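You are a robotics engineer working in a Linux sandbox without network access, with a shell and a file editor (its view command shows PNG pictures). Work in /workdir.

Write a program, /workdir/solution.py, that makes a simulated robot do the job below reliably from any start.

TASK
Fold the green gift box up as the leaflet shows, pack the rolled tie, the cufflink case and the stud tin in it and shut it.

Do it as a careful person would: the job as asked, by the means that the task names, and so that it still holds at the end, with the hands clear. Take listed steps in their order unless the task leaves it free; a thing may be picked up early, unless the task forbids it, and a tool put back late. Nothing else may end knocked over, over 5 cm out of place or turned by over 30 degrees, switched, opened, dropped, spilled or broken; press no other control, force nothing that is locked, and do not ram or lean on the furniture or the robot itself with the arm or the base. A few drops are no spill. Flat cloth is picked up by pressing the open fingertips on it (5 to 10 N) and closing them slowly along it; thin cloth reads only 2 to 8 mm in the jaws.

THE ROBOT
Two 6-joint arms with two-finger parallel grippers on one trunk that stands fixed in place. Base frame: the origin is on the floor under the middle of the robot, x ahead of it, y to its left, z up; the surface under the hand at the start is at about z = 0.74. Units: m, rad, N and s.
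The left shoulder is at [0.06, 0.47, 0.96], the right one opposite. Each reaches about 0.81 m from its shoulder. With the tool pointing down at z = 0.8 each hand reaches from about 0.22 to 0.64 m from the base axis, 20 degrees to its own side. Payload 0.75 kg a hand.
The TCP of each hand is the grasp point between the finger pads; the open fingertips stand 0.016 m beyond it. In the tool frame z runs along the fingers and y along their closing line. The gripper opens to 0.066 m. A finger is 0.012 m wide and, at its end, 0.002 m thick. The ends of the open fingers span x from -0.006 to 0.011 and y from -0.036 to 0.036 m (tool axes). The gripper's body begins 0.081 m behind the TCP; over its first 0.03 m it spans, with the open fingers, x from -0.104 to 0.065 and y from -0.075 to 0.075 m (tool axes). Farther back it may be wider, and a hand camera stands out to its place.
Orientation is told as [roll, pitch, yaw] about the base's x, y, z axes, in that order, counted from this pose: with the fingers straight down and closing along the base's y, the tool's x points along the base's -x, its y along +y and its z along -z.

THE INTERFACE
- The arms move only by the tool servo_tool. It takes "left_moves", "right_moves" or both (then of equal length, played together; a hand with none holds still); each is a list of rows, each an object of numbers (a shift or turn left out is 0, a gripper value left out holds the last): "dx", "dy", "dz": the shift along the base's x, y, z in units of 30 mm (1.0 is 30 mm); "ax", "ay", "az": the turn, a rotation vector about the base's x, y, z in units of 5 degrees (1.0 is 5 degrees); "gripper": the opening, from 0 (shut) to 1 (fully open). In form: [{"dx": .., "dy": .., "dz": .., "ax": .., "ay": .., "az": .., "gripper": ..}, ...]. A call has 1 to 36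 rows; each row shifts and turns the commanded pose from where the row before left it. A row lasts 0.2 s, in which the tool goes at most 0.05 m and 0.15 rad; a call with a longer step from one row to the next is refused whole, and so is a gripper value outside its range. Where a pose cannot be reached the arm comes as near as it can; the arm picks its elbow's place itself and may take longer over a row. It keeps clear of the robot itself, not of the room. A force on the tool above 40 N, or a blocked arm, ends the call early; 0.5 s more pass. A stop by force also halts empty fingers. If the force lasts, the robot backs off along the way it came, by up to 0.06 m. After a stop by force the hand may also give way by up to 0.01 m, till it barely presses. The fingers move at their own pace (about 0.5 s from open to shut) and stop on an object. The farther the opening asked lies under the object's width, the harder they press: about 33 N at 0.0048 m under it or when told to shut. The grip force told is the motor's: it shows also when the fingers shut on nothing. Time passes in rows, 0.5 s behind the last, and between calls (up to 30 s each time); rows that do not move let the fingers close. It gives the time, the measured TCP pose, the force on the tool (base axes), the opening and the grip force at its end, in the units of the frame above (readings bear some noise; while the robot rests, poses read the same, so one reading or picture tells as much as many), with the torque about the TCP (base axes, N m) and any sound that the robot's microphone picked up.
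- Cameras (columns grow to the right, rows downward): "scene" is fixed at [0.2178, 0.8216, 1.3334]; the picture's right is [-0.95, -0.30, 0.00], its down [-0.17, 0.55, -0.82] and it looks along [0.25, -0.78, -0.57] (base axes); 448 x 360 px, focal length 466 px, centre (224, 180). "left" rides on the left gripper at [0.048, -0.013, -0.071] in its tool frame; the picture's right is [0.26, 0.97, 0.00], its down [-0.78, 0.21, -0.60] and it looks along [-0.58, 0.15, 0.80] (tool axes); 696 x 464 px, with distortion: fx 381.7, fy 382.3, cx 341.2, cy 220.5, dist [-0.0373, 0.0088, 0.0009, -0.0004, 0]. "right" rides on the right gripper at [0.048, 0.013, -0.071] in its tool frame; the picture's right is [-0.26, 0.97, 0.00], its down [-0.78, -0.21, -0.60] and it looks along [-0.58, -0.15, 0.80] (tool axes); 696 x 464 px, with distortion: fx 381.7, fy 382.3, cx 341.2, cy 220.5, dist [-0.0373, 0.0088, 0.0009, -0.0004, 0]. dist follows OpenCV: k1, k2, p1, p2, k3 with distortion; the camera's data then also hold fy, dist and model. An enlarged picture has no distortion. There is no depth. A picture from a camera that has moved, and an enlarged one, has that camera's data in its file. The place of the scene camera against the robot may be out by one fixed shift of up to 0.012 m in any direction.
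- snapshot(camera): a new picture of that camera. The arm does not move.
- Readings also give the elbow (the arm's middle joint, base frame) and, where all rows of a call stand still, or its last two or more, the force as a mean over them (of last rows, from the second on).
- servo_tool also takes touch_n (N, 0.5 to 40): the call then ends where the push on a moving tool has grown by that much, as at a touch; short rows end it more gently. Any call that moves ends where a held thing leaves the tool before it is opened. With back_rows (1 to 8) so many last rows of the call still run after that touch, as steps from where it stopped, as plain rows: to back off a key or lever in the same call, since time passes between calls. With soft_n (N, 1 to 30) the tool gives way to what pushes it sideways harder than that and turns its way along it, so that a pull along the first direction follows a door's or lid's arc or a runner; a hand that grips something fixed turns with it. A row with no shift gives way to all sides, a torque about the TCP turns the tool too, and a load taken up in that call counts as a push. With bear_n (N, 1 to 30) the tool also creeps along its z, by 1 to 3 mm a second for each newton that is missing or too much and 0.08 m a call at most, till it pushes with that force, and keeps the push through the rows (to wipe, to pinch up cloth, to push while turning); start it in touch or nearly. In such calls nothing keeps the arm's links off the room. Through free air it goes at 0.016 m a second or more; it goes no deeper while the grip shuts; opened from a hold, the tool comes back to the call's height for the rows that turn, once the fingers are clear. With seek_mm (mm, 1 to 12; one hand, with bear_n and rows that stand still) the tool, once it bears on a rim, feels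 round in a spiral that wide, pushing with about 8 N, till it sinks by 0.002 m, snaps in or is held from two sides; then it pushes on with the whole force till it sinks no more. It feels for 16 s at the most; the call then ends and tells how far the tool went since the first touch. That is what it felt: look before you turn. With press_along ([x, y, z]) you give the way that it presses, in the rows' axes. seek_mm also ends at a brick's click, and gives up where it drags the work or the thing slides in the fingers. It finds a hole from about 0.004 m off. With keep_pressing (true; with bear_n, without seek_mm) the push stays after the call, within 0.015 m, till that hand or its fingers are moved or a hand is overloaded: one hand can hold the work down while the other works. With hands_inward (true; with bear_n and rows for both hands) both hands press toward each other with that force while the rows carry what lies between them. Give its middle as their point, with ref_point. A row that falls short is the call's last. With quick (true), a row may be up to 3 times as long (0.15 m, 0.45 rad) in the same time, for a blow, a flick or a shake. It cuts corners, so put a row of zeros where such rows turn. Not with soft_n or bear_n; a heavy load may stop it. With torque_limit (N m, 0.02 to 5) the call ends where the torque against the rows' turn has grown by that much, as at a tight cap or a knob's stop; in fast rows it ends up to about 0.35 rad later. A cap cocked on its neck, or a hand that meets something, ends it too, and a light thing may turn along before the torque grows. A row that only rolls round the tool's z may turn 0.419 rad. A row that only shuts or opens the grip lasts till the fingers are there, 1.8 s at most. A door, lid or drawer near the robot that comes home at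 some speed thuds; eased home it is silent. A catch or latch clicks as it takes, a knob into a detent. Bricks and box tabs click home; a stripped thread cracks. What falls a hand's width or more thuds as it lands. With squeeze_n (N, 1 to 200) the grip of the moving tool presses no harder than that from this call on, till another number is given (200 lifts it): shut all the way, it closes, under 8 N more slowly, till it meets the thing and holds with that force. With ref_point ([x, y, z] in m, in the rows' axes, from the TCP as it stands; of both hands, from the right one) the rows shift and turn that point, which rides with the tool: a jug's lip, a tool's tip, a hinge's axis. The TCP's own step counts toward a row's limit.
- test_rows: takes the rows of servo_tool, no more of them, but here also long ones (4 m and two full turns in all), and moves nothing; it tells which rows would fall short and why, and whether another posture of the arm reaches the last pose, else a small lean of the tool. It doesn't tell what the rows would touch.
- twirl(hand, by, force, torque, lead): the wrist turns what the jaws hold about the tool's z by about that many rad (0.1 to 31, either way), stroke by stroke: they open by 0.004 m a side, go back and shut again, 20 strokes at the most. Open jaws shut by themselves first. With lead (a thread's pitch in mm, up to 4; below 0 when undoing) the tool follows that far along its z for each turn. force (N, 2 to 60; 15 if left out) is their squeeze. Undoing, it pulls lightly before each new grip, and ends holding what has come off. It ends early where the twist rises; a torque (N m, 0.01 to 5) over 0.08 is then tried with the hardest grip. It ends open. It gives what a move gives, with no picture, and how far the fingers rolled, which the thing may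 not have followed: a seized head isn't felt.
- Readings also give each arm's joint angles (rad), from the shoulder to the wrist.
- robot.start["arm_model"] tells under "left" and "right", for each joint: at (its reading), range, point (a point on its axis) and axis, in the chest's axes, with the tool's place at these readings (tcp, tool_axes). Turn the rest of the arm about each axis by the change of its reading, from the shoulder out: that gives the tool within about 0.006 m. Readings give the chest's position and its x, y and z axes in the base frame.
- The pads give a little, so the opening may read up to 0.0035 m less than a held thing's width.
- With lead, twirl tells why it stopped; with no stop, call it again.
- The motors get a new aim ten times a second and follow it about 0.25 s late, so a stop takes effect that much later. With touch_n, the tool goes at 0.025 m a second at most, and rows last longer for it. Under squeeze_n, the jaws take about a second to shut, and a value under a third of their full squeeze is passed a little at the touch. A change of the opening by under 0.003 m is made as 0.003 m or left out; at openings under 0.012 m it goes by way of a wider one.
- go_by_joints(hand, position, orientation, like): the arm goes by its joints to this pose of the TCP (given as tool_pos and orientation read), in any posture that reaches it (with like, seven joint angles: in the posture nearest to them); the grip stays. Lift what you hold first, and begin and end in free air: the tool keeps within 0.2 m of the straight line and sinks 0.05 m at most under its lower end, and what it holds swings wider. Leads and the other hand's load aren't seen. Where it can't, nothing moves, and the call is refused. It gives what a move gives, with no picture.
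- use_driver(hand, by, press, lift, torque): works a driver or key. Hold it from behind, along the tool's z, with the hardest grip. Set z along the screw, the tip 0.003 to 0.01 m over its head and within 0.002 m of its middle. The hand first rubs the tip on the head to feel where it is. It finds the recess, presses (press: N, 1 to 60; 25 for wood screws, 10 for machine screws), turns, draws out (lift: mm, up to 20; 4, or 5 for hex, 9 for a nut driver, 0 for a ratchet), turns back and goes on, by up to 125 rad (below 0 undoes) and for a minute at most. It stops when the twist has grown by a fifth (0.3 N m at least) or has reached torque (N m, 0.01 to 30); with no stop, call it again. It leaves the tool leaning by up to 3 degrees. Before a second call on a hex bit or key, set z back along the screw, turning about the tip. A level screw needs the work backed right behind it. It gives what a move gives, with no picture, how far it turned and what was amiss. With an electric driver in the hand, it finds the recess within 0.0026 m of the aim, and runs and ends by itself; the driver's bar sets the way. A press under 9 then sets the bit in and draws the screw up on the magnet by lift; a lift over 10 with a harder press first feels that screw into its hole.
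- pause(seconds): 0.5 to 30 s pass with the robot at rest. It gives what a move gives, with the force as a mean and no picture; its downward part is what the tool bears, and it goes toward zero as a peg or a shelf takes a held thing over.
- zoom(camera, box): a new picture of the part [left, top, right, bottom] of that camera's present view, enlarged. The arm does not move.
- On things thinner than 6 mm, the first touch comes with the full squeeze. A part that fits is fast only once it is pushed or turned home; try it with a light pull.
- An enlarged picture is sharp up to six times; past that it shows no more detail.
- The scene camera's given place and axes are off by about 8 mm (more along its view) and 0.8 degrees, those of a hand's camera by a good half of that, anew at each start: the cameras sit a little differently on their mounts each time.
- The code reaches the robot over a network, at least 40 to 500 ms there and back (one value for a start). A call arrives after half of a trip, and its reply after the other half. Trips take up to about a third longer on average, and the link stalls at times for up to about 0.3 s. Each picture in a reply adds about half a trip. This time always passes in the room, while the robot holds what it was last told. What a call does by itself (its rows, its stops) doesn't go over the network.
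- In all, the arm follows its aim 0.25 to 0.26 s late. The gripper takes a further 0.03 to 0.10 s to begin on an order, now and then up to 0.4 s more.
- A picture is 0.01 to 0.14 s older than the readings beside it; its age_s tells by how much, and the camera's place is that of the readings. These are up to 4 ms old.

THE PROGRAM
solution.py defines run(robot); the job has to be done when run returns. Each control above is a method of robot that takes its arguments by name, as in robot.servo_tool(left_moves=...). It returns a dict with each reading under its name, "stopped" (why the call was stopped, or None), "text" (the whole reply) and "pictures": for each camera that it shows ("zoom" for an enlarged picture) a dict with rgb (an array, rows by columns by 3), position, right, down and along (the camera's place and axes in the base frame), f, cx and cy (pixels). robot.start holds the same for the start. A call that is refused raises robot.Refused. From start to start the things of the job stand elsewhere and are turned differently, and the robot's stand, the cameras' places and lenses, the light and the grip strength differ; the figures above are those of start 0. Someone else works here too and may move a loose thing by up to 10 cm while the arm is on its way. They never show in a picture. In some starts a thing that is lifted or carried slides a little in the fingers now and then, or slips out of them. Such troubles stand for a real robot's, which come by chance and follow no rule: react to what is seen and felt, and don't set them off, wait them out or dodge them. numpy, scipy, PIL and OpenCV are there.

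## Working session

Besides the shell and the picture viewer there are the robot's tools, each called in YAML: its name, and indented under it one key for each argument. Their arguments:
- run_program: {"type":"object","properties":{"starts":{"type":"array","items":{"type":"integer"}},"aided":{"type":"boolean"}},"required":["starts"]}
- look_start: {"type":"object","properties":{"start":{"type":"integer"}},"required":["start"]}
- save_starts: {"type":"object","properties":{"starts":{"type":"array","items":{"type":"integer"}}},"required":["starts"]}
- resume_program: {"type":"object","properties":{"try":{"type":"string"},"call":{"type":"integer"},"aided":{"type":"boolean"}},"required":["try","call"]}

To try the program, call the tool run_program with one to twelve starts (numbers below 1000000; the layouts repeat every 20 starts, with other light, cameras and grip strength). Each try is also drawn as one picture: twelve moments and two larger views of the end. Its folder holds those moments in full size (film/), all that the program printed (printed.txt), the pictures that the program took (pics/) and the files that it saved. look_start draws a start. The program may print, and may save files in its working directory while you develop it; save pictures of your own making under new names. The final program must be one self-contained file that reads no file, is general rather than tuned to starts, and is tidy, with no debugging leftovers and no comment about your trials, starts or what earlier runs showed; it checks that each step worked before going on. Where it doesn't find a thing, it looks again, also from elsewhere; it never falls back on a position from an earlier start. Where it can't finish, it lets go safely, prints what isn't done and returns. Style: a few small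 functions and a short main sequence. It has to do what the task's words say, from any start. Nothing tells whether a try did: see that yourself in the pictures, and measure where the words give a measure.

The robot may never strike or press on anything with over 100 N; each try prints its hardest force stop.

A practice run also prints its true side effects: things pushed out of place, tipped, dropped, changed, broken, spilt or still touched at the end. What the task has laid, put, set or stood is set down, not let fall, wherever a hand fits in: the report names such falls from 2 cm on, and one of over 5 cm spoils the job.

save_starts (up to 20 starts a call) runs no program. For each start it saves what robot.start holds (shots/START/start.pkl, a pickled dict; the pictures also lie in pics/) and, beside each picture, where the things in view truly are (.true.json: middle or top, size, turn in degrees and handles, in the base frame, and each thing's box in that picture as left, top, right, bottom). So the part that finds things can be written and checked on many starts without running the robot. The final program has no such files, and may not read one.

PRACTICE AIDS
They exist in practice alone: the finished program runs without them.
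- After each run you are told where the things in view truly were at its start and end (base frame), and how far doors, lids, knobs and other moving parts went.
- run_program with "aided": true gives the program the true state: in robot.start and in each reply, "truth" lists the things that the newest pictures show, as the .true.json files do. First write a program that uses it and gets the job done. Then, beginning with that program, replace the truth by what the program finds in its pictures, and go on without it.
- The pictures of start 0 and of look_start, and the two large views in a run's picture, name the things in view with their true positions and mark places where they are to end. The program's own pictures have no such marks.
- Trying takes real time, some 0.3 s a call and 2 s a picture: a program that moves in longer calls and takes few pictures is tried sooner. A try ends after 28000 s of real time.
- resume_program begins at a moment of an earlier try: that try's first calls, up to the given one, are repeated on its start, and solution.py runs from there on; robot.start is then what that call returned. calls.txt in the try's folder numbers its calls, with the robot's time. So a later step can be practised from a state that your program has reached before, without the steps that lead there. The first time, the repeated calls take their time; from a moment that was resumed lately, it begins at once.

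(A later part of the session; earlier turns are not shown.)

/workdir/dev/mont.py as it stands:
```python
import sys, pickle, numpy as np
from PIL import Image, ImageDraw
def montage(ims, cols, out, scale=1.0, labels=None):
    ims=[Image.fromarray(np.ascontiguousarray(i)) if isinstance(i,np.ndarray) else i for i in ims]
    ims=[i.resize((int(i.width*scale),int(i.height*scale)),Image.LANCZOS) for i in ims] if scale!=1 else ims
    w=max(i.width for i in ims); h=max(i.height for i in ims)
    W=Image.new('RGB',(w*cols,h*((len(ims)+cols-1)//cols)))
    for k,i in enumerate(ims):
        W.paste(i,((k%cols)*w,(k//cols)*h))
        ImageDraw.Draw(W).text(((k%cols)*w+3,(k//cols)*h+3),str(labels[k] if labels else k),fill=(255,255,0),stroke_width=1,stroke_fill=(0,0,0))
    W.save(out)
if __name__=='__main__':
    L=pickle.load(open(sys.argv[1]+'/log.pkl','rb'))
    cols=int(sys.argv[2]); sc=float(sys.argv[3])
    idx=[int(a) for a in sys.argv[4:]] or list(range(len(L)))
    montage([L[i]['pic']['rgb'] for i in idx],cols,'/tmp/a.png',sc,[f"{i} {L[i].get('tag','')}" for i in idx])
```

```bash
cd /workdir; ls dev runs
```

```text
dev:
__pycache__
bundle.py
card.py
e1.py
e2.py
e3.py
e4.py
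e5.py
e6.py
geo1.py
job.py
kerr.py
kin.py
lay.py
lib0.py
mont.py
motion.py
pnp.py
pnp011.pkl
poses005.pkl
rect.py
rect2.py
stiff.py
top.py
trail.py
trail2.py
trail3.py
trail4.py
trail5.py
true_poses.npy
xp.py

runs:
002_start0
003_start0
004_start0
005_start0
006_start0
007_start18
008_start18
009_start18
010_start18
011_start18
011_start38
012_start18
012_start3
013_start18
014_start18
015_start18
016_start18
016_start3
017_start18
018_start18
019_start18
020_start18
021_start18
021_start38
022_start18
023_start18
024_start18
025_start18
026_start18
027_start18
028_start18
029_start18
030_start18
031_start18
032_start18
```

```bash
cd /workdir; cat dev/motion.py; cat dev/xp.py; cat dev/job.py
```

```text
import numpy as np
from scipy.spatial.transform import Rotation as Rot

LIVE = [0, 1, 3, 4, 5, 6]
TRAIL = np.radians([0.2, 1.0, 0.5, 0.3, 0.28, 0.28])
STIFFNESS = np.array([158.0, 200.0, 320.0, 63.0, 110.0, 30.0])
DOWN = np.diag([-1.0, 1.0, -1.0])
UP = np.array([0.0, 0.0, 1.0])
TABLE = 740.0
OPEN = 66.0
TIP = 16.0


class Trouble(Exception):
    pass


def turn(vector):
    x, y, z = vector
    angle = (x * x + y * y + z * z) ** 0.5 + 1e-12
    K = np.array([[0, -z, y], [z, 0, -x], [-y, x, 0]]) / angle
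    return np.eye(3) + np.sin(angle) * K + (1 - np.cos(angle)) * K @ K


def turn_of(R):
    return Rot.from_matrix(R).as_rotvec()


class Arm:
    def __init__(self, side, start):
        model, chest = start['arm_model'][side], np.array(start['chest position'])
        self.side = side
        self.home, self.range = np.array(model['at'])[LIVE], np.array(model['range'])[LIVE]
        self.points = (np.array(model['point'])[LIVE] + chest) * 1000
        self.axes = np.array(model['axis'])[LIVE] / np.linalg.norm(np.array(model['axis'])[LIVE], axis=1)[:, None]
        self.tool = Rot.from_matrix(np.array(model['tool_axes']).T).as_matrix(), (np.array(model['tcp']) + chest) * 1000
        self.offset = np.zeros(6)
        self.read(start)
        self.grip = OPEN
        self.let_be()

    def let_be(self):
        self.goal, self.aim, self.sense, self.load = self.q, self.q, np.zeros(6), np.zeros(6)

    def chain(self, q):
        R, t, points, axes = np.eye(3), np.zeros(3), [], []
        for point, axis, angle in zip(self.points, self.axes, q - self.home):
            points.append(R @ point + t)
            axes.append(R @ axis)
            Q = turn(axis * angle)
            R, t = R @ Q, t + R @ (point - Q @ point)
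        return R @ self.tool[0], R @ self.tool[1] + t, np.array(points), np.array(axes)

    def inverse(self, R, p, q):
        for _ in range(40):
            Rq, pq, points, axes = self.chain(q)
            miss = np.r_[(p - pq) / 200, turn_of(R @ Rq.T)]
            if np.abs(miss).max() < 1e-4:
                break
            J = np.c_[np.cross(axes, pq - points) / 200, axes].T
            step = np.linalg.solve(J.T @ J + 1e-4 * np.eye(6), J.T @ miss)
            q = np.clip(q + step / max(1, np.abs(step).max() / 0.4), *self.range.T)
        return q, np.abs(miss).max() < 1e-3

    def read(self, reply):
        R = Rot.from_euler('xyz', reply[self.side + '_orientation']).as_matrix() @ DOWN
        self.q = self.inverse(R, 1000 * np.array(reply[self.side + '_tool_pos']), np.array(reply[self.side + '_joint angles'])[LIVE])[0]
        self.width = 1000 * reply[self.side + '_gripper_width']
        self.force = np.array(reply[self.side + '_wrist_force'])

    def pose(self, q=None):
        return self.chain((self.q if q is None else q) + self.offset)[:2]

    def solve(self, R, p, seed=None):
        q, reached = self.inverse(R, p, (self.q if seed is None else seed) + self.offset)
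        return q - self.offset if reached else None


class Rig:
    def __init__(self, robot):
        self.robot = robot
        self.left, self.right = self.arms = [Arm(side, robot.start) for side in ('left', 'right')]
        self.reply = robot.start

    def play(self, arm, joints, grips, loads=None, **options):
        """Runs through joint waypoints, leading each joint by what its load and its friction take."""
        rows, before, last = [], arm.q, arm.chain(arm.aim)[:2]
        turned = arm.goal + arm.load
        for arm.goal, arm.grip, arm.load in zip(joints, grips, np.zeros_like(joints) if loads is None else loads):
            q = arm.goal + arm.load
            moved = np.abs(q - turned) > 0.002
            arm.sense, turned = np.where(moved, np.sign(q - turned), arm.sense), np.where(moved, q, turned)
            arm.aim = q + TRAIL * arm.sense
            R, p = arm.chain(arm.aim)[:2]
            step = np.r_[(p - last[1]) / 30, np.degrees(turn_of(R @ last[0].T)) / 5]
            parts = int(max(np.linalg.norm(step[:3]) / 1.6, np.linalg.norm(step[3:]) / 1.65)) + 1
            rows += [dict(zip(('dx', 'dy', 'dz', 'ax', 'ay', 'az', 'gripper'), map(float, (*step / parts, np.clip(arm.grip / OPEN, 0, 1)))))] * parts
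            last = R, p
        for i in range(0, len(rows), 36):
            self.reply = self.robot.servo_tool(**{arm.side + '_moves': rows[i:i + 36]}, **options)
            for each in self.arms:
                each.read(self.reply)
            if self.reply['stopped']:
                for each in self.arms:
                    each.let_be()
                return False
        if not arm.load.any():
            arm.aim = np.where((arm.q - before) * arm.sense > 0.006, arm.q + TRAIL * arm.sense, arm.aim)
            arm.goal = arm.aim - TRAIL * arm.sense
        return True

    def follow(self, arm, path, pace=8.0, push=None, at=(0, 0, TIP), **options):
        """Moves the tool along straight lines through (R, p, opening) waypoints, pace mm a row,
        bearing with the force push (N) on the point at of the tool."""
        joints, grips, loads = [arm.goal], [arm.grip], [arm.load]
        for R, p, grip in path:
            (R0, p0), grip0, load0 = arm.pose(joints[-1]), grips[-1], loads[-1]
            end = arm.solve(R, p, joints[-1])
            if end is None:
                raise Trouble('a pose is out of reach')
            _, _, points, axes = arm.chain(end + arm.offset)
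            load = np.zeros(6) if push is None else np.cross(axes, p + R @ at - points) @ push / 1000 / STIFFNESS
            spin = turn_of(R @ R0.T)
            n = int(max(max(np.linalg.norm(p - p0), 100 * np.linalg.norm(spin), abs(grip - grip0) / 2) / pace, np.abs(load - load0).max() / 0.01)) + 1
            for k in np.arange(1, n + 1) / n:
                joints.append(arm.inverse(turn(spin * k) @ R0, p0 + (p - p0) * k, joints[-1] + arm.offset)[0] - arm.offset)
                grips.append(grip0 + (grip - grip0) * k)
                loads.append(load0 + (load - load0) * k)
        return self.play(arm, joints[1:], grips[1:], loads[1:], **options)

    def clasp(self, arm, grip, rows=4, **options):
        return self.play(arm, [arm.goal] * rows, [grip] * rows, [arm.load] * rows, **options)

    def ease(self, arm):
        """Leaves a push to the joints' friction, so that the motors bear only the push itself."""
        arm.sense = np.zeros(6)
        return self.clasp(arm, arm.grip, rows=1)

    def swing(self, arm, q, grip=None):
        """Moves by the joints through free air."""
        n = int(np.abs(q - arm.goal).max() / 0.07) + 1
        return self.play(arm, np.linspace(arm.goal, q, n + 1)[1:], [arm.grip if grip is None else grip] * n)
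"""helpers for physics experiments (aided, start 18)"""
import sys, pickle; sys.path.insert(0,'/workdir/dev')
from motion import *
from lib0 import truth, tr
np.set_printoptions(precision=1, suppress=True, linewidth=170)
LOG=[]
class X(Rig):
    def __init__(s, robot):
        robot.start.setdefault('arm_model', pickle.load(open('/workdir/shots/18/start.pkl','rb'))['arm_model'])
        super().__init__(robot)
        s.left.offset=np.radians([-0.1,-0.1,0.21,0.4,-0.26,1.21]); s.right.offset=np.radians([1.17,0.17,-0.09,-2.98,-0.3,-1.72])
        s.sc=pickle.load(open('/workdir/shots/18/start.pkl','rb'))['pictures']['scene']
        s.frame()
    def frame(s):
        b=truth(s.reply)['box']; s.B=turn(UP*np.radians(b['yaw'])); s.o=np.array([b['centre'][0]*1000,b['centre'][1]*1000,740])
    def W(s,*p): return s.o+s.B@np.array(p,float)
    def tips(s,arm):
        R,p=arm.pose(); return [s.B.T@(p+R@[0,k*arm.width/2,TIP]-s.o) for k in (-1,1)]
    def say(s,arm,tag):
        print(tag,*s.tips(arm),'w %.1f g %.0f'%(arm.width,s.reply[arm.side+'_grip_force']),'F',s.B.T@arm.force,s.reply['stopped'] or '','|',tr(s.reply), ' '.join(l for l in s.reply['text'].split('\n') if 'ound' in l or 'click' in l))
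    def snap(s,cam,tag='',at=None,w=40):
        if at is None: r=s.robot.snapshot(camera=cam); pic=r['pictures'][cam]
        else:
            p=s.sc; d=at/1000-p['position']; c=np.array([p['cx']+p['f']*d@p['right']/(d@p['along']),p['cy']+p['f']*d@p['down']/(d@p['along'])])
            x0=int(np.clip(c[0]-w*1.245,0,448-2.49*w)); y0=int(np.clip(c[1]-w,0,360-2*w)); r=s.robot.zoom(camera=cam,box=[x0,y0,int(x0+2.49*w),y0+2*w]); pic=r['pictures']['zoom']
        s.reply['truth']=r.get('truth'); LOG.append(dict(cam=cam,pic=pic,tag=tag,truth=r.get('truth'),q={a.side:a.q for a in s.arms},w={a.side:a.width for a in s.arms}))
    def dump(s): pickle.dump(LOG,open('log.pkl','wb'))
def tool(closing, pointing=-UP):
    z=np.array(pointing,float); z/=np.linalg.norm(z); y=np.array(closing,float); y-=z*(y@z); y/=np.linalg.norm(y); return np.c_[np.cross(y,z),y,z]
def zoom(s,cam,box,tag=''):
    r=s.robot.zoom(camera=cam,box=box); s.reply['truth']=r.get('truth'); LOG.append(dict(cam=cam,pic=r['pictures']['zoom'],tag=tag))
X.zoom=zoom
import builtins
OUT=open('out.txt','w')
def print(*a): builtins.print(*a,file=OUT,flush=True)
KNOWN={}
def ang(s,name):
    KNOWN.update({k:t['now'] for k,t in truth(s.reply).items() if 'now' in t}); return KNOWN.get(name,0.)
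X.ang=ang
from card import PANELS, NAMES, panel_frames
TRUE={'side-':'left side','side+':'right side','fear-':'left front ear','fear+':'right front ear','bear-':'left back ear','bear+':'right back ear','front':'front wall','top':'wall top','inner':'inner wall','back':'back wall','lid':'lid','wing-':'left lid wing','wing+':'right lid wing','flap':'lid flap'}
def angles(s,**over):
    A={n:s.ang(TRUE[n]) if n in TRUE else 0. for n in NAMES}; A.update({k.replace('P','+').replace('M','-'):v for k,v in over.items()}); return A
def spot(s,name,p,A):
    R,t=panel_frames([A[n] for n in NAMES])[name]; return s.o+s.B@(R@np.array(p,float)+t), s.B@R
def best(s,arm,R,p):
    """nearest posture for R or its half turn"""
    out=[]
    for F in (np.eye(3),np.diag([-1.,-1,1])):
        for d in (0,3,-3):
            seed=arm.q.copy(); seed[5]=np.clip(seed[5]+d,-3,3); q=arm.solve(R@F,p,seed)
            if q is not None: out.append((np.abs(q-arm.q).max(),R@F,q))
    return min(out,key=lambda t:t[0])[1:]
def goto(s,arm,R,p,grip):
    for d in (0,3,-3):
        seed=arm.q.copy(); seed[5]=np.clip(seed[5]+d,-3,3); q=arm.solve(R,p,seed)
        if q is not None: return s.swing(arm,q,grip)
    raise Trouble('reach %s'%p)
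def hold(s,h,uv,closing,lean_to,lean,N=20,w=66,z=3):
    Rh=tool(closing,-UP*np.cos(np.radians(lean))-lean_to*np.sin(np.radians(lean))); z+=5.5*np.sin(np.radians(lean))
    HP=lambda dz:(Rh,s.W(*uv,z+dz)-Rh@[0,0,TIP],w)
    s.goto(h,*HP(70)); s.follow(h,[HP(5)]); s.follow(h,[HP(0)],pace=3,push=-UP*N); s.say(h,'hold'); s.ease(h); s.say(h,'eased')
def rise(s,arm,dz=70,grip=None):
    R,p=arm.pose(); g=arm.grip if grip is None else grip; s.follow(arm,[(R,p,arm.grip)],pace=3); s.follow(arm,[(R,p+UP*dz,g)],pace=10)
def lift(s,a,name,uv,out,L,strokes,flip=1,lean=0,Fy=9,extra=7,verbose=False):
    H=s.W(*uv,0); axis=np.cross(out,UP)
    R=turn(out*np.radians(lean))@turn(axis*np.radians(-3))@tool(out*flip); f=np.sign(R[:,1]@out); at=(0,33*f,TIP)
    P=lambda a_,z:(R,H+out*a_+UP*z-R@at,66)
    s.goto(a,*P(L+7,70))
    for ths in strokes:
        rest=s.ang(TRUE[name]); gap=0.8*L*np.sin(np.radians(rest))
        s.follow(a,[P(L+7,3)]); s.follow(a,[P(L+5,0)],pace=2,push=-UP*3,at=at)
        s.follow(a,[P(L,0)],pace=2,push=-UP*2-out*12,at=at)
        for th in ths:
            t=np.radians(th); F=min(Fy,Fy/21*(th-rest)); tang=-out*np.sin(t)+UP*np.cos(t)
            S=min(14,F/np.sin(t)) if th>30 else 14
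            push=-out*S+UP*(1.2*F-S*np.sin(t))/np.cos(t) if th<55 else tang*(F*0.6+np.interp(th,[130,150],[0,extra]))
            below=np.interp(th,[30,90],[gap,9])
            A=L*np.cos(t)+1.5*np.sin(t) if th<=90 else (L-9)*np.cos(t)+1.5
            s.follow(a,[P(A,L*np.sin(t)-below if th<=90 else (L-9)*np.sin(t)+1.5-1.5*np.cos(t))],pace=3,push=push,at=at)
            if verbose: s.say(a,f'arc {th}')
        s.say(a,f'end {th}')
        if th<90: s.follow(a,[P(L+8,L*np.sin(t)-below-4)],pace=5)
        else: s.follow(a,[P(-0.6*L,L*0.9),P(0,L+8),P(15,L+15)],pace=6)
        s.say(a,'back')
X.angles,X.spot,X.best,X.goto,X.hold,X.rise,X.lift=angles,spot,best,goto,hold,rise,lift

def play(s,*a,**k):
    ok=Rig.play(s,*a,**k)
    if not ok and not k.get('touch_n'): s.say(a[0],'STOP'); s.dump(); raise Trouble(s.reply['stopped'])
    return ok
X.play=play

def ear(s,a,name,R,to=165,verbose=False):
    sg=1 if name[-1]=='+' else -1; vv=-116 if name[0]=='f' else 111; A=s.angles()
    def E(al,z=0):
        p,Q=s.spot(name,(sg*137.5,vv,0),{**A,name:al}); n=-Q[:,2]*[1,1,0]; n/=np.linalg.norm(n)
        return R,p+n*8+UP*(z-18+TIP),0
    s.goto(a,*E(-20,50)); s.follow(a,[E(-20)])
    s.follow(a,[E(x) for x in np.linspace(-20,to,14)[1:]],pace=6); s.say(a,f'ear {name}')
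    s.follow(a,[E(to-25,12),E(to-40,50)],pace=6); s.say(a,'   off')
X.ear=ear
def shove(r,h,vc,side,along,N=18,mu=0.7,lean=20,gain=1.0,w=66):
    """press at (0,vc), move it by side (along u) and along (v), turning about the natural pivot"""
    r.frame(); u,v,_=r.B.T; sg=1 if h is r.left else -1
    psi=-side*(vc-65)/((vc-65)**2+167**2)*gain
    r.hold(h,(0,vc),u,v*sg,lean,N=N,w=w)
    R0,p0=h.pose(h.goal); c=r.W(0,vc,0); d=u*side+v*along; way=d/np.linalg.norm(d)
    o0,y0=r.o,np.arctan2(u[1],u[0])
    for k in (0,1):
        Q=turn(UP*psi*k); r.follow(h,[(Q@R0,c+d*k+Q@(p0-c),w)],pace=8,push=-UP*N+way*mu*N)
    r.say(h,'dragged'); r.follow(h,[(Q@R0,c+d*k+Q@(p0-c),w)],pace=6,push=-UP*N); r.rise(h,50); r.frame()
    print('  asked',d[:2],np.degrees(psi).round(1),'got',(r.W(0,vc,0)-c)[:2],np.degrees(np.arctan2(r.B[1,0],r.B[0,0])-y0).round(1))
X.shove=shove
"""aided physics development of the whole job"""
from xp import *
U,V=np.eye(3)[:2]
def leaning(way,deg):
    way=np.array(way,float); way/=np.linalg.norm(way)
    return turn(np.cross(UP,way)*np.radians(deg))
class Job(X):
    def home(s,arm):
        sg=1 if arm is s.left else -1; R,p=arm.pose()
        if p[2]<TABLE+130: s.follow(arm,[(R,np.r_[p[:2],TABLE+140],arm.grip)],pace=15)
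        s.goto(arm,DOWN,np.array([300,sg*300,960.]),arm.grip)
    def reach(s,arm,R,p,grip,high=130):
        R0,p0=arm.pose(arm.goal)
        if p0[2]<TABLE+high-10: s.follow(arm,[(R0,np.r_[p0[:2],TABLE+high],arm.grip)],pace=15)
        s.goto(arm,R,np.r_[p[:2],max(TABLE+high,p[2])],grip); s.follow(arm,[(R,p,grip)],pace=15)
    def pin(s,arm,uv,N=20,lean=35,z=3,way=None):
        c=s.W(*uv,z+1.5); to=(arm.points[1]-c)*[1,1,0] if way is None else way
        R=leaning(to,lean)@tool(np.cross(UP,-to)); p=c-R@[0,0,TIP]
        s.reach(arm,R,p+UP*8,0); s.follow(arm,[(R,p,0)],pace=3,push=-UP*N,squeeze_n=10); s.ease(arm); s.say(arm,'pin')
    def unpin(s,arm):
        R,p=arm.pose(); s.follow(arm,[(R,p,arm.grip)],pace=3); s.follow(arm,[(R,p+UP*30,arm.grip)],pace=10)
    def bring(s,x,y,yaw):
        for _ in range(7):
            s.frame(); B=turn(UP*np.radians(yaw)); err=lambda vc:s.B.T@(np.array([x,y,TABLE])+B@[0,vc,0]-s.W(0,vc,0))
            front,lid,mid=err(-105),err(230),err(65)
            twist=abs(front[0]-lid[0])
            if twist<18 and np.linalg.norm(err(0))<6: return
            vc=65 if twist<max(18,0.5*np.linalg.norm(mid)) else -105 if abs(front[0])>abs(lid[0]) else 230
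            d=s.B@err(vc)*1.07; c=s.W(0,vc,0); arm=s.left if c[1]+d[1]/2>0 else s.right; s.home(s.right if arm is s.left else s.left)
            psi=-err(vc)[0]*(vc-65)/((vc-65)**2+167**2)*0.8
            to=(arm.points[1]-c)*[1,1,0]; sg=np.sign(to@s.B[:,1]); R=leaning(s.B[:,1]*sg,25)@tool(s.B[:,0]*sg); p=c+UP*5.5-R@[0,0,TIP]; Q=turn(UP*psi)
            s.reach(arm,R,p+UP*8,66); push=-UP*18+d/np.linalg.norm(d)*12
            s.follow(arm,[(R,p,66)],pace=3,push=-UP*18); s.follow(arm,[(R,p,66),(Q@R,c+d+Q@(p-c),66)],pace=8,push=push); s.unpin(arm); s.say(arm,f'dragged {vc} {d[:2]}')
    def crease(s,a,name,along,L,flip,holder,path=None,sq=13,roll=19,extra=7,lean=0):
        """along: place on the hinge"""
        s.frame(); _,pt,way,_=PANELS[name]; out=s.B@[*way,0]; H=s.W(*(np.array(pt)+np.abs(way[::-1])*along),0); axis=np.cross(out,UP)
        R0=turn(out*np.radians(lean))@tool(out*flip); f=np.sign(R0[:,1]@out); inner=L+5-66; low=5.5*abs(np.sin(np.radians(lean)))
        def P(phi,w,z=3,grip=None):
            R=turn(axis*np.radians(phi))@R0; return R,H+out*inner+UP*(z+low)-R@[0,-f*w/2,TIP],w if grip is None else grip
        s.reach(a,*P(-3,66,z=25))
        if holder: s.pin(s.left if a is s.right else s.right,**holder)
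        s.follow(a,[P(-3,66,z=6)]); N=18
        s.follow(a,[P(-3,66)],pace=3,push=-UP*N,at=(0,-f*12,TIP)); s.say(a,'down')
        s.follow(a,[P(-3,61,grip=0)],pace=30,push=-UP*N,at=(0,-f*12,TIP),squeeze_n=sq); s.clasp(a,0); s.say(a,'squeezed')
        s.follow(a,[P(roll,a.width-1,grip=0)],pace=4,push=-UP*N,at=(0,-f*30,TIP)); s.say(a,'rolled')
        s.follow(a,[P(roll,66)],pace=30,push=-UP*N,at=(0,-f*30,TIP)); s.follow(a,[P(roll,66,z=6),P(-3,66,z=6)],pace=8); s.say(a,'back')
        R=P(-3,66)[0]; at=(0,33*f,TIP); T=lambda a_,z:(R,H+out*a_+UP*(z+low)-R@at,66)
        s.follow(a,[T(L+3,0)],pace=2,push=-UP*3,at=at)
        if path: return T,out,at
        rest=s.ang(TRUE[name]); gap=L*np.sin(np.radians(rest))
        s.follow(a,[T(L,0)],pace=2,push=-UP*2-out*10,at=at)
        for th in (20,30,40,50,60,75,90,105,120,135,150,165):
            t=np.radians(th); tang=-out*np.sin(t)+UP*np.cos(t)
            push=-out*np.interp(th,[35,75],[12,6])+UP*np.interp(th,[30,60],[3,0]) if th<=90 else tang*np.interp(th,[130,150],[6,6+extra])
            below=np.interp(th,[30,90],[gap,9])
            s.follow(a,[T(L*np.cos(t)+1.5*np.sin(t),L*np.sin(t)-below) if th<=90 else T((L-9)*np.cos(t)+1.5*np.sin(t),(L-9)*np.sin(t)+1.5-1.5*np.cos(t))],pace=4,push=push,at=at)
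            if th in (30,50,90,135,150,165): s.say(a,f'arc {th}')
        s.follow(a,[T(-0.7*L,L*0.8),T(-0.3*L,L+8),T(10,L+15)],pace=7); s.say(a,'off')
```

```bash
cd /workdir; cat dev/card.py; cat dev/lib0.py; cat solution.py; cat dev/lay.py; python3 dev/lay.py
```

```text
import cv2
import numpy as np
from scipy.spatial.transform import Rotation as Rot

THICK = 3.0


def mirrored(half):
    return half + [(-u, v) for u, v in half[::-1]]


def blank_panels():
    """name: (parent, a point of the crease, the way from the crease to the free edge, convex outline)"""
    panels = {
        'floor': (None, (0, 0), (0, 1), mirrored([(91.5, -81.5), (91.5, 81.5)])),
        'front': ('floor', (0, -81.5), (0, -1), mirrored([(91.5, -129.7), (91.5, -81.5)])),
        'top': ('front', (0, -129.7), (0, -1), mirrored([(88.5, -136.5), (88.5, -129.7)])),
        'inner': ('top', (0, -136.5), (0, -1), mirrored([(85.6, -183.2), (88.5, -136.5)])),
        'back': ('floor', (0, 81.5), (0, 1), mirrored([(91.5, 81.5), (91.5, 129.5)])),
        'lid': ('back', (0, 129.5), (0, 1), mirrored([(87.5, 129.5), (87.5, 282.8)])),
        'flap': ('lid', (0, 282.8), (0, 1), mirrored([(82, 282.8), (70.3, 322.2)]))}
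    for s, n in ((-1, '-'), (1, '+')):
        for name, parent, point, way, outline in (
                ('side', 'floor', (91.5, 0), (1, 0), [(91.5, -80), (139.5, -80), (139.5, 78.3), (91.5, 78.3)]),
                ('fear', 'side' + n, (0, -78.3), (0, -1), [(94.7, -78.3), (94.7, -138.8), (127.4, -138.8), (137.5, -119), (137.5, -78.3)]),
                ('bear', 'side' + n, (0, 78.3), (0, 1), [(94.7, 78.3), (94.7, 133), (127.5, 133), (137.5, 113), (137.5, 78.3)]),
                ('wing', 'lid', (86.9, 0), (1, 0), [(86.9, 135), (98.6, 139.1), (110, 150), (119.3, 164.4), (126.8, 179.5), (126.8, 260.6), (86.9, 276)]),
                ('tab', 'inner', (0, -183.2), (0, -1), [(32, -183.2), (34, -186.1), (65, -186.1), (67, -183.2)])):
            panels[name + n] = (parent, (s * point[0], point[1]), (s * way[0], way[1]), [(s * u, v) for u, v in outline])
    return panels


PANELS = blank_panels()
NAMES = list(PANELS)


def turn(vector):
    return Rot.from_rotvec(vector).as_matrix()


def panel_frames(angles):
    """Where each panel is in the box frame (mm), as (R, t) applied to its flat place."""
    frames = {None: (np.eye(3), np.zeros(3))}
    for (name, (parent, point, way, _)), angle in zip(PANELS.items(), angles):
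        R = turn(np.cross([*way, 0], [0, 0, 1]) * np.radians(angle))
        hinge = np.array([*point, THICK / 2])
        Rp, tp = frames[parent]
        frames[name] = (Rp @ R, Rp @ (hinge - R @ hinge) + tp)
    return frames


def slab(outline):
    pts = np.array(outline, float)
    n = (np.roll(pts, -1, 0) - pts) @ np.array([[0, -1], [1, 0]])
    n *= (np.sign(((pts - pts.mean(0)) * n).sum(1)) / np.linalg.norm(n, axis=1))[:, None]
    return np.vstack([np.c_[n, 0 * n[:, 0]], [0, 0, 1], [0, 0, -1]]), np.r_[(n * pts).sum(1), THICK, 0]


SLABS = [slab(p[3]) for p in PANELS.values()]


def cast(frames, origin, rays):
    """Depth along each ray to the card, the panel and the face that it meets there."""
    depth, which, face = np.full(len(rays), np.inf), np.full(len(rays), -1), np.zeros(len(rays), int)
    for i, (normals, offsets) in enumerate(SLABS):
        R, t = frames[NAMES[i]]
        rate = rays @ R @ normals.T + 1e-12
        at = (offsets + 0.15 - normals @ (R.T @ (origin - t))) / rate
        entering = np.where(rate < 0, at, -np.inf)
        near, far = entering.max(1), np.where(rate > 0, at, np.inf).min(1)
        hit = (near < far) & (near > 0) & (near < depth)
        depth[hit], which[hit], face[hit] = near[hit], i, (entering.argmax(1) - len(offsets))[hit]
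    return depth, which, face


def rim_samples(spacing=4.0):
    out = []
    for i, (_, _, _, outline) in enumerate(PANELS.values()):
        pts = np.array(outline, float)
        for a, b in zip(pts, np.roll(pts, -1, 0)):
            length = np.linalg.norm(b - a)
            n = int(length / spacing)
            out += [[i, *(a + (b - a) * (k + 0.5) / n), z, *(b - a) / length, 0] for k in range(n) for z in (0, THICK)]
    out = np.array(out)
    return out[:, 0].astype(int), out[:, 1:4], out[:, 4:]


RIM_PANEL, RIM_POINT, RIM_ALONG = rim_samples()


def placed(frames, panel, points):
    R, t = (np.array([frames[n][k] for n in NAMES]) for k in (0, 1))
    return np.einsum('nij,nj->ni', R[panel], points) + t[panel]


class Photo:
    """An undistorted, white-balanced picture."""

    def __init__(self, pic):
        self.K = np.array([[pic['f'], 0, pic['cx'] - OFF], [0, pic.get('fy', pic['f']), pic['cy'] - OFF], [0, 0, 1]])
        rgb = np.asarray(pic['rgb'])
        if 'dist' in pic:
            rgb = cv2.undistort(rgb, self.K, np.array(pic['dist'], float))
        self.raw = rgb
        rgb = cv2.GaussianBlur(rgb.astype(np.float32), (0, 0), 0.8)
        low = rgb.min(2)
        pale = (low > 0.75 * np.percentile(low, 98)) & (low > 0.7 * rgb.max(2))
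        white = np.median(rgb[pale], 0) if pale.sum() > 500 else np.full(3, 200.0)
        self.rgb = rgb / white.astype(np.float32)
        r, g, b = np.moveaxis(self.rgb, 2, 0)
        self.green = (g - r) / (g + r + 0.1)
        axes = np.array([pic['right'], pic['down'], pic['along']]).T
        self.given = (Rot.from_matrix(axes).as_matrix(), 1000 * np.array(pic['position']))

    def pixels(self, camera, points):
        c = (points - camera[1]) @ camera[0]
        return (c / np.maximum(c[:, 2:], 1.0) @ self.K.T)[:, :2]

    def rays(self, camera, pixels):
        return np.c_[pixels, np.ones(len(pixels))] @ np.linalg.inv(self.K).T @ camera[0].T

    def sample(self, image, px):
        return cv2.remap(image, px[..., 0].astype(np.float32), px[..., 1].astype(np.float32), cv2.INTER_LINEAR)


OFF = 0.5


def match_outline(photo, camera, frames, reach):
    """Rim samples on the model's outline, each with the picture's edge next to it and that edge's normal."""
    points = placed(frames, RIM_PANEL, RIM_POINT)
    px = photo.pixels(camera, points)
    depth = (points - camera[1]) @ camera[0][:, 2]
    size = np.array(photo.green.shape[::-1])
    ids = np.flatnonzero((depth > 30) & (px > 4).all(1) & (px < size - 5).all(1))
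    px = px[ids]
    along = photo.pixels(camera, placed(frames, RIM_PANEL[ids], RIM_POINT[ids] + RIM_ALONG[ids])) - px
    normal = along[:, ::-1] * [1, -1] / (np.linalg.norm(along, axis=1)[:, None] + 1e-9)
    scale = photo.K[0, 0] / depth[ids]
    on = {d: cast(frames, camera[1], photo.rays(camera, px + normal * d * scale[:, None]))[1] >= 0 for d in (-4, -0.35, 0.35, 4)}
    outward = (on[-0.35] & ~on[0.35] & ~on[4]).astype(int) - (on[0.35] & ~on[-0.35] & ~on[-4])
    keep = outward != 0
    ids, px, normal, scale = ids[keep], px[keep], (normal * outward[:, None])[keep], scale[keep]
    if not len(ids):
        return ids, px, normal, 0
    steps = np.arange(-reach - 20, reach + 6, dtype=float)
    line = px[:, None] + normal[:, None] * steps[:, None]
    red, green = np.log(photo.sample(photo.rgb[..., 0], line) + 0.1), photo.sample(photo.green, line)
    k = np.arange(20, 20 + 2 * reach + 1)
    slope = red[:, 2:] - red[:, :-2]
    peak = (slope[:, k - 1] >= slope[:, k - 2]) & (slope[:, k - 1] > slope[:, k])
    behind = k[None] - np.clip(THICK * scale + 3, 3, 20).astype(int)[:, None]
    card = np.maximum(np.take_along_axis(green, behind, 1), green[:, k - 3]) > 0.1
    good = peak & card & (green[:, k + 3] < 0.06) & (red[:, k + 2] - red[:, k - 2] > 0.25) & (red[:, k + 3] > np.log(0.5))
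    best = k[np.where(good, np.abs(steps[k]), np.inf).argmin(1)]
    a, b, c = (slope[np.arange(len(ids)), best + d] for d in (-2, -1, 0))
    shift = steps[best] + np.clip(0.5 * (a - c) / (a - 2 * b + c - 1e-9), -0.5, 0.5)
    found = good.any(1)
    return ids[found], (px + normal * shift[:, None])[found], normal[found], len(ids)
import numpy as np, pickle, cv2
from scipy.spatial.transform import Rotation as Rot
R0 = np.diag([-1.0, 1.0, -1.0])
def rpy(o): return Rot.from_euler('xyz', o).as_matrix() @ R0
def deg(r, p, y): return rpy(np.radians([r, p, y]))
LOG = []; OUT = []; QUIET = True
class Arms:
    def __init__(s, robot):
        s.robot = robot; s.r = robot.start
        s.cmd = {h: s.pose(h) for h in ('left', 'right')}
    def pose(s, h): return np.array(s.r[h + '_tool_pos']), rpy(s.r[h + '_orientation'])
    def rows(s, h, p, R, n, grip=None):
        p0, Ra = s.cmd[h]
        d = (np.asarray(p) - p0) / n / 0.03; w = np.degrees(Rot.from_matrix(R @ Ra.T).as_rotvec()) / n / 5
        row = dict(dx=d[0], dy=d[1], dz=d[2], ax=w[0], ay=w[1], az=w[2])
        if grip is not None: row['gripper'] = grip
        s.cmd[h] = (np.array(p, float), R)
        return [{k: float(v) for k, v in row.items()}] * n
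    def go(s, h, p, R=None, grip=None, step=0.03, tag='', **kw):
        R = s.cmd[h][1] if R is None else R
        n = int(max(1, np.ceil(np.linalg.norm(np.asarray(p) - s.cmd[h][0]) / step), np.ceil(Rot.from_matrix(R @ s.cmd[h][1].T).magnitude() / 0.12)))
        s.r = s.robot.servo_tool(**{h + '_moves': s.rows(h, p, R, n, grip)}, **kw)
        s.show(h, tag)
    def show(s, h, tag=''):
        p, R = s.pose(h)
        (OUT.append if QUIET else print)(' '.join(map(str, (tag, h, 't', s.r['time'], 'cmd', np.round(s.cmd[h][0], 4), 'err mm', np.round((p - s.cmd[h][0]) * 1000, 1), 'deg', np.round(np.degrees(Rot.from_matrix(R @ s.cmd[h][1].T).as_rotvec()), 1), 'F', s.r[h + '_wrist_force'], 'w', s.r[h+'_gripper_width'], s.r['stopped'] or ''))))
    def snap(s, cam, box=None):
        r = s.robot.snapshot(camera=cam) if box is None else s.robot.zoom(camera=cam, box=box)
        pic = r['pictures'][cam if box is None else 'zoom']
        LOG.append(dict(cam=cam, pic=pic, cmd=dict(s.cmd), r={k: v for k, v in s.r.items() if k != 'pictures'}, truth=r.get('truth')))
        return r
def dump(): pickle.dump(LOG, open('log.pkl', 'wb')); open('out.txt', 'w').write('\n'.join(OUT))
def truth(r):
    return {t['name'].replace('green gift box', '').strip() or 'box': t for t in r.get('truth') or []}
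SHORT = {'left side':'LS','right side':'RS','left front ear':'LFe','right front ear':'RFe','left back ear':'LBe','right back ear':'RBe','front wall':'FW','wall top':'WT','inner wall':'IW','back wall':'BW','lid':'Lid','left lid wing':'LW','right lid wing':'RW','lid flap':'Fl'}
def tr(r):
    T = truth(r); s = ''
    if 'box' in T: s = f"box {T['box']['centre']} {T['box']['yaw']} tilt {T['box']['tilt']} "
    return s + ' '.join(f"{v}={T[k]['now']}" for k, v in SHORT.items() if k in T and abs(T[k]['now']) > 0.5)
def frame(r):
    b = truth(r)['box']; a = np.radians(b['yaw'])
    return np.array([b['centre'][0], b['centre'][1], 0.74]), Rot.from_euler('z', a).as_matrix()
def proj(pic, X):
    d = np.asarray(X) - pic['position']
    return np.array([pic['cx'] + pic['f'] * d @ pic['right'] / (d @ pic['along']), pic['cy'] + pic['f'] * d @ pic['down'] / (d @ pic['along'])])
def look(A, X, w=45):
    c = proj(A.robot.start['pictures']['scene'] if not hasattr(A, 'sc') else A.sc, X)
    x0 = int(np.clip(c[0] - w * 1.245, 0, 448 - 2.49 * w)); y0 = int(np.clip(c[1] - w, 0, 360 - 2 * w))
    return A.snap('scene', [x0, y0, int(x0 + 2.49 * w), y0 + 2 * w])
import sys; sys.path.insert(0,'/workdir/dev')
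from job import *
def rows(arm,poses):
    last=arm.chain(arm.aim)[:2]; out=[]
    for R,p in poses:
        out.append(dict(zip(('dx','dy','dz','ax','ay','az'),map(float,np.r_[(p-last[1])/30,np.degrees(turn_of(R@last[0].T))/5])))); last=R,p
    return out
def run(robot):
    r=Job(robot); L,R=r.left,r.right
    r.home(R)
    for nm,Rr in (('rail to plate',tool(-U)),('lean 20',leaning(V,20)@tool(-U)),('yaw 25',turn(UP*0.44)@tool(-U)),('rail along plate, D405 out',tool(V))):
        r.goto(L,Rr,np.array([330,100,860.]),66)
        for z in (756,746,776,800):
            xs=list(range(300,220,-4))
            t=robot.test_rows(left_moves=rows(L,[(Rr,np.array([x,100,z])) for x in xs]))['text']
            print(nm,z,'::',t[:420].replace('\n',' | '))
import sys, json, pickle, numpy as np, cv2
sys.path.insert(0,'dev')
from card import PANELS
from top import topview
from mont import montage
def things(s):
    T={}
    for c in ['scene','left','right']:
        for t in json.load(open(f'shots/{s}/pics/000_{c}.true.json'))['things']: T[t['name']]=t
    return T
if __name__=='__main__':
    P=np.load('dev/true_poses.npy'); ims=[]; res=0.003
    px=lambda x,y:(int((0.6-y)/res),int((0.85-x)/res))
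    for s in range(20):
        S=pickle.load(open(f'shots/{s}/start.pkl','rb')); im=topview(S['pictures']['scene'],0.74,res).copy(); T=things(s)
        a=P[s][2]; R=np.array([[np.cos(a),-np.sin(a)],[np.sin(a),np.cos(a)]])
        for p in PANELS.values():
            cv2.polylines(im,[np.array([px(*(R@np.array(q)/1000+P[s][:2])) for q in p[3]])],True,(255,0,255),1)
        for n,c in (('rolled tie',(255,0,0)),('cufflink case',(0,0,255)),('stud tin',(255,200,0))):
            if n in T: cv2.circle(im,px(*T[n]['centre'][:2]),9,c,2)
        if 'box leaflet' in T:
            t=T['box leaflet']; cv2.polylines(im,[cv2.boxPoints((px(*t['centre'][:2]),(t['size'][1]/res,t['size'][0]/res),-t['yaw'])).astype(int)],True,(0,255,255),1)
        cv2.line(im,px(.18,.6),px(.18,-.6),(255,255,255),1)
        for x in (.3,.4,.5,.6):
            for y in (-.2,0,.2,.4): cv2.circle(im,px(x,y),1,(255,0,0),-1)
        ims.append(im[20:260,:360])
        print(s,np.round(P[s][:2],2),round(np.degrees(a)),[T[n]['centre'][:2] if n in T else None for n in ('rolled tie','cufflink case','stud tin')],(T['box leaflet']['centre'][:2],T['box leaflet']['yaw']) if 'box leaflet' in T else None)
    montage(ims,5,'/tmp/a.png')
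0 [0.41 0.11] 32 [[0.506, -0.207], [0.592, -0.12], [0.28, -0.07]] None
1 [0.32 0.14] -2 [[0.449, -0.098], [0.366, -0.155], [0.349, -0.07]] None
2 [0.44 0.26] -19 [[0.414, -0.131], [0.419, -0.04], [0.318, 0.026]] None
3 [0.3  0.19] 1 [[0.569, -0.054], [0.326, -0.167], [0.325, -0.07]] ([0.602, 0.266], -87.0)
4 [0.44 0.04] 6 [[0.623, -0.142], [0.602, -0.234], [0.436, -0.218]] None
5 [0.31 0.11] 1 [[0.408, -0.127], [0.324, -0.125], [0.499, 0.069]] None
6 [0.47 0.12] -1 [[0.324, -0.146], [0.642, -0.108], [0.308, -0.042]] None
7 [0.31 0.13] 23 [None, [0.369, -0.104], [0.291, -0.112]] None
8 [0.26 0.2 ] -16 [[0.433, -0.012], [0.282, -0.244], [0.274, -0.05]] ([0.673, 0.247], -82.0)
9 [0.46 0.11] -7 [[0.639, -0.176], [0.596, -0.091], [0.397, -0.125]] None
10 [0.29 0.05] 15 [[0.419, -0.175], [0.298, -0.247], [0.474, -0.268]] ([0.662, 0.074], -104.0)
11 [0.26 0.07] -1 [[0.438, -0.127], [0.336, -0.206], [0.425, -0.255]] ([0.626, 0.1], -102.0)
12 [0.43 0.25] -34 [[0.535, -0.144], [0.521, 0.031], [0.383, -0.005]] None
13 [0.37 0.2 ] -5 [[0.296, -0.081], [0.533, -0.142], [0.428, -0.067]] None
14 [0.41 0.2 ] 12 [[0.4, -0.277], [0.321, -0.09], [0.525, -0.029]] None
15 [0.36 0.12] -4 [[0.285, -0.236], [0.443, -0.204], [0.591, -0.056]] None
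16 [0.44 0.07] 25 [[0.393, -0.344], [0.594, -0.264], [0.505, -0.241]] None
17 [0.42 0.06] -27 [[0.582, -0.137], [0.634, -0.302], [0.429, -0.207]] None
18 [0.39 0.01] -13 [[0.572, -0.323], [0.317, -0.36], [0.565, -0.128]] None
19 [ 0.46 -0.01] 13 [[0.535, -0.237], [0.411, -0.302], [0.282, -0.234]] None
```

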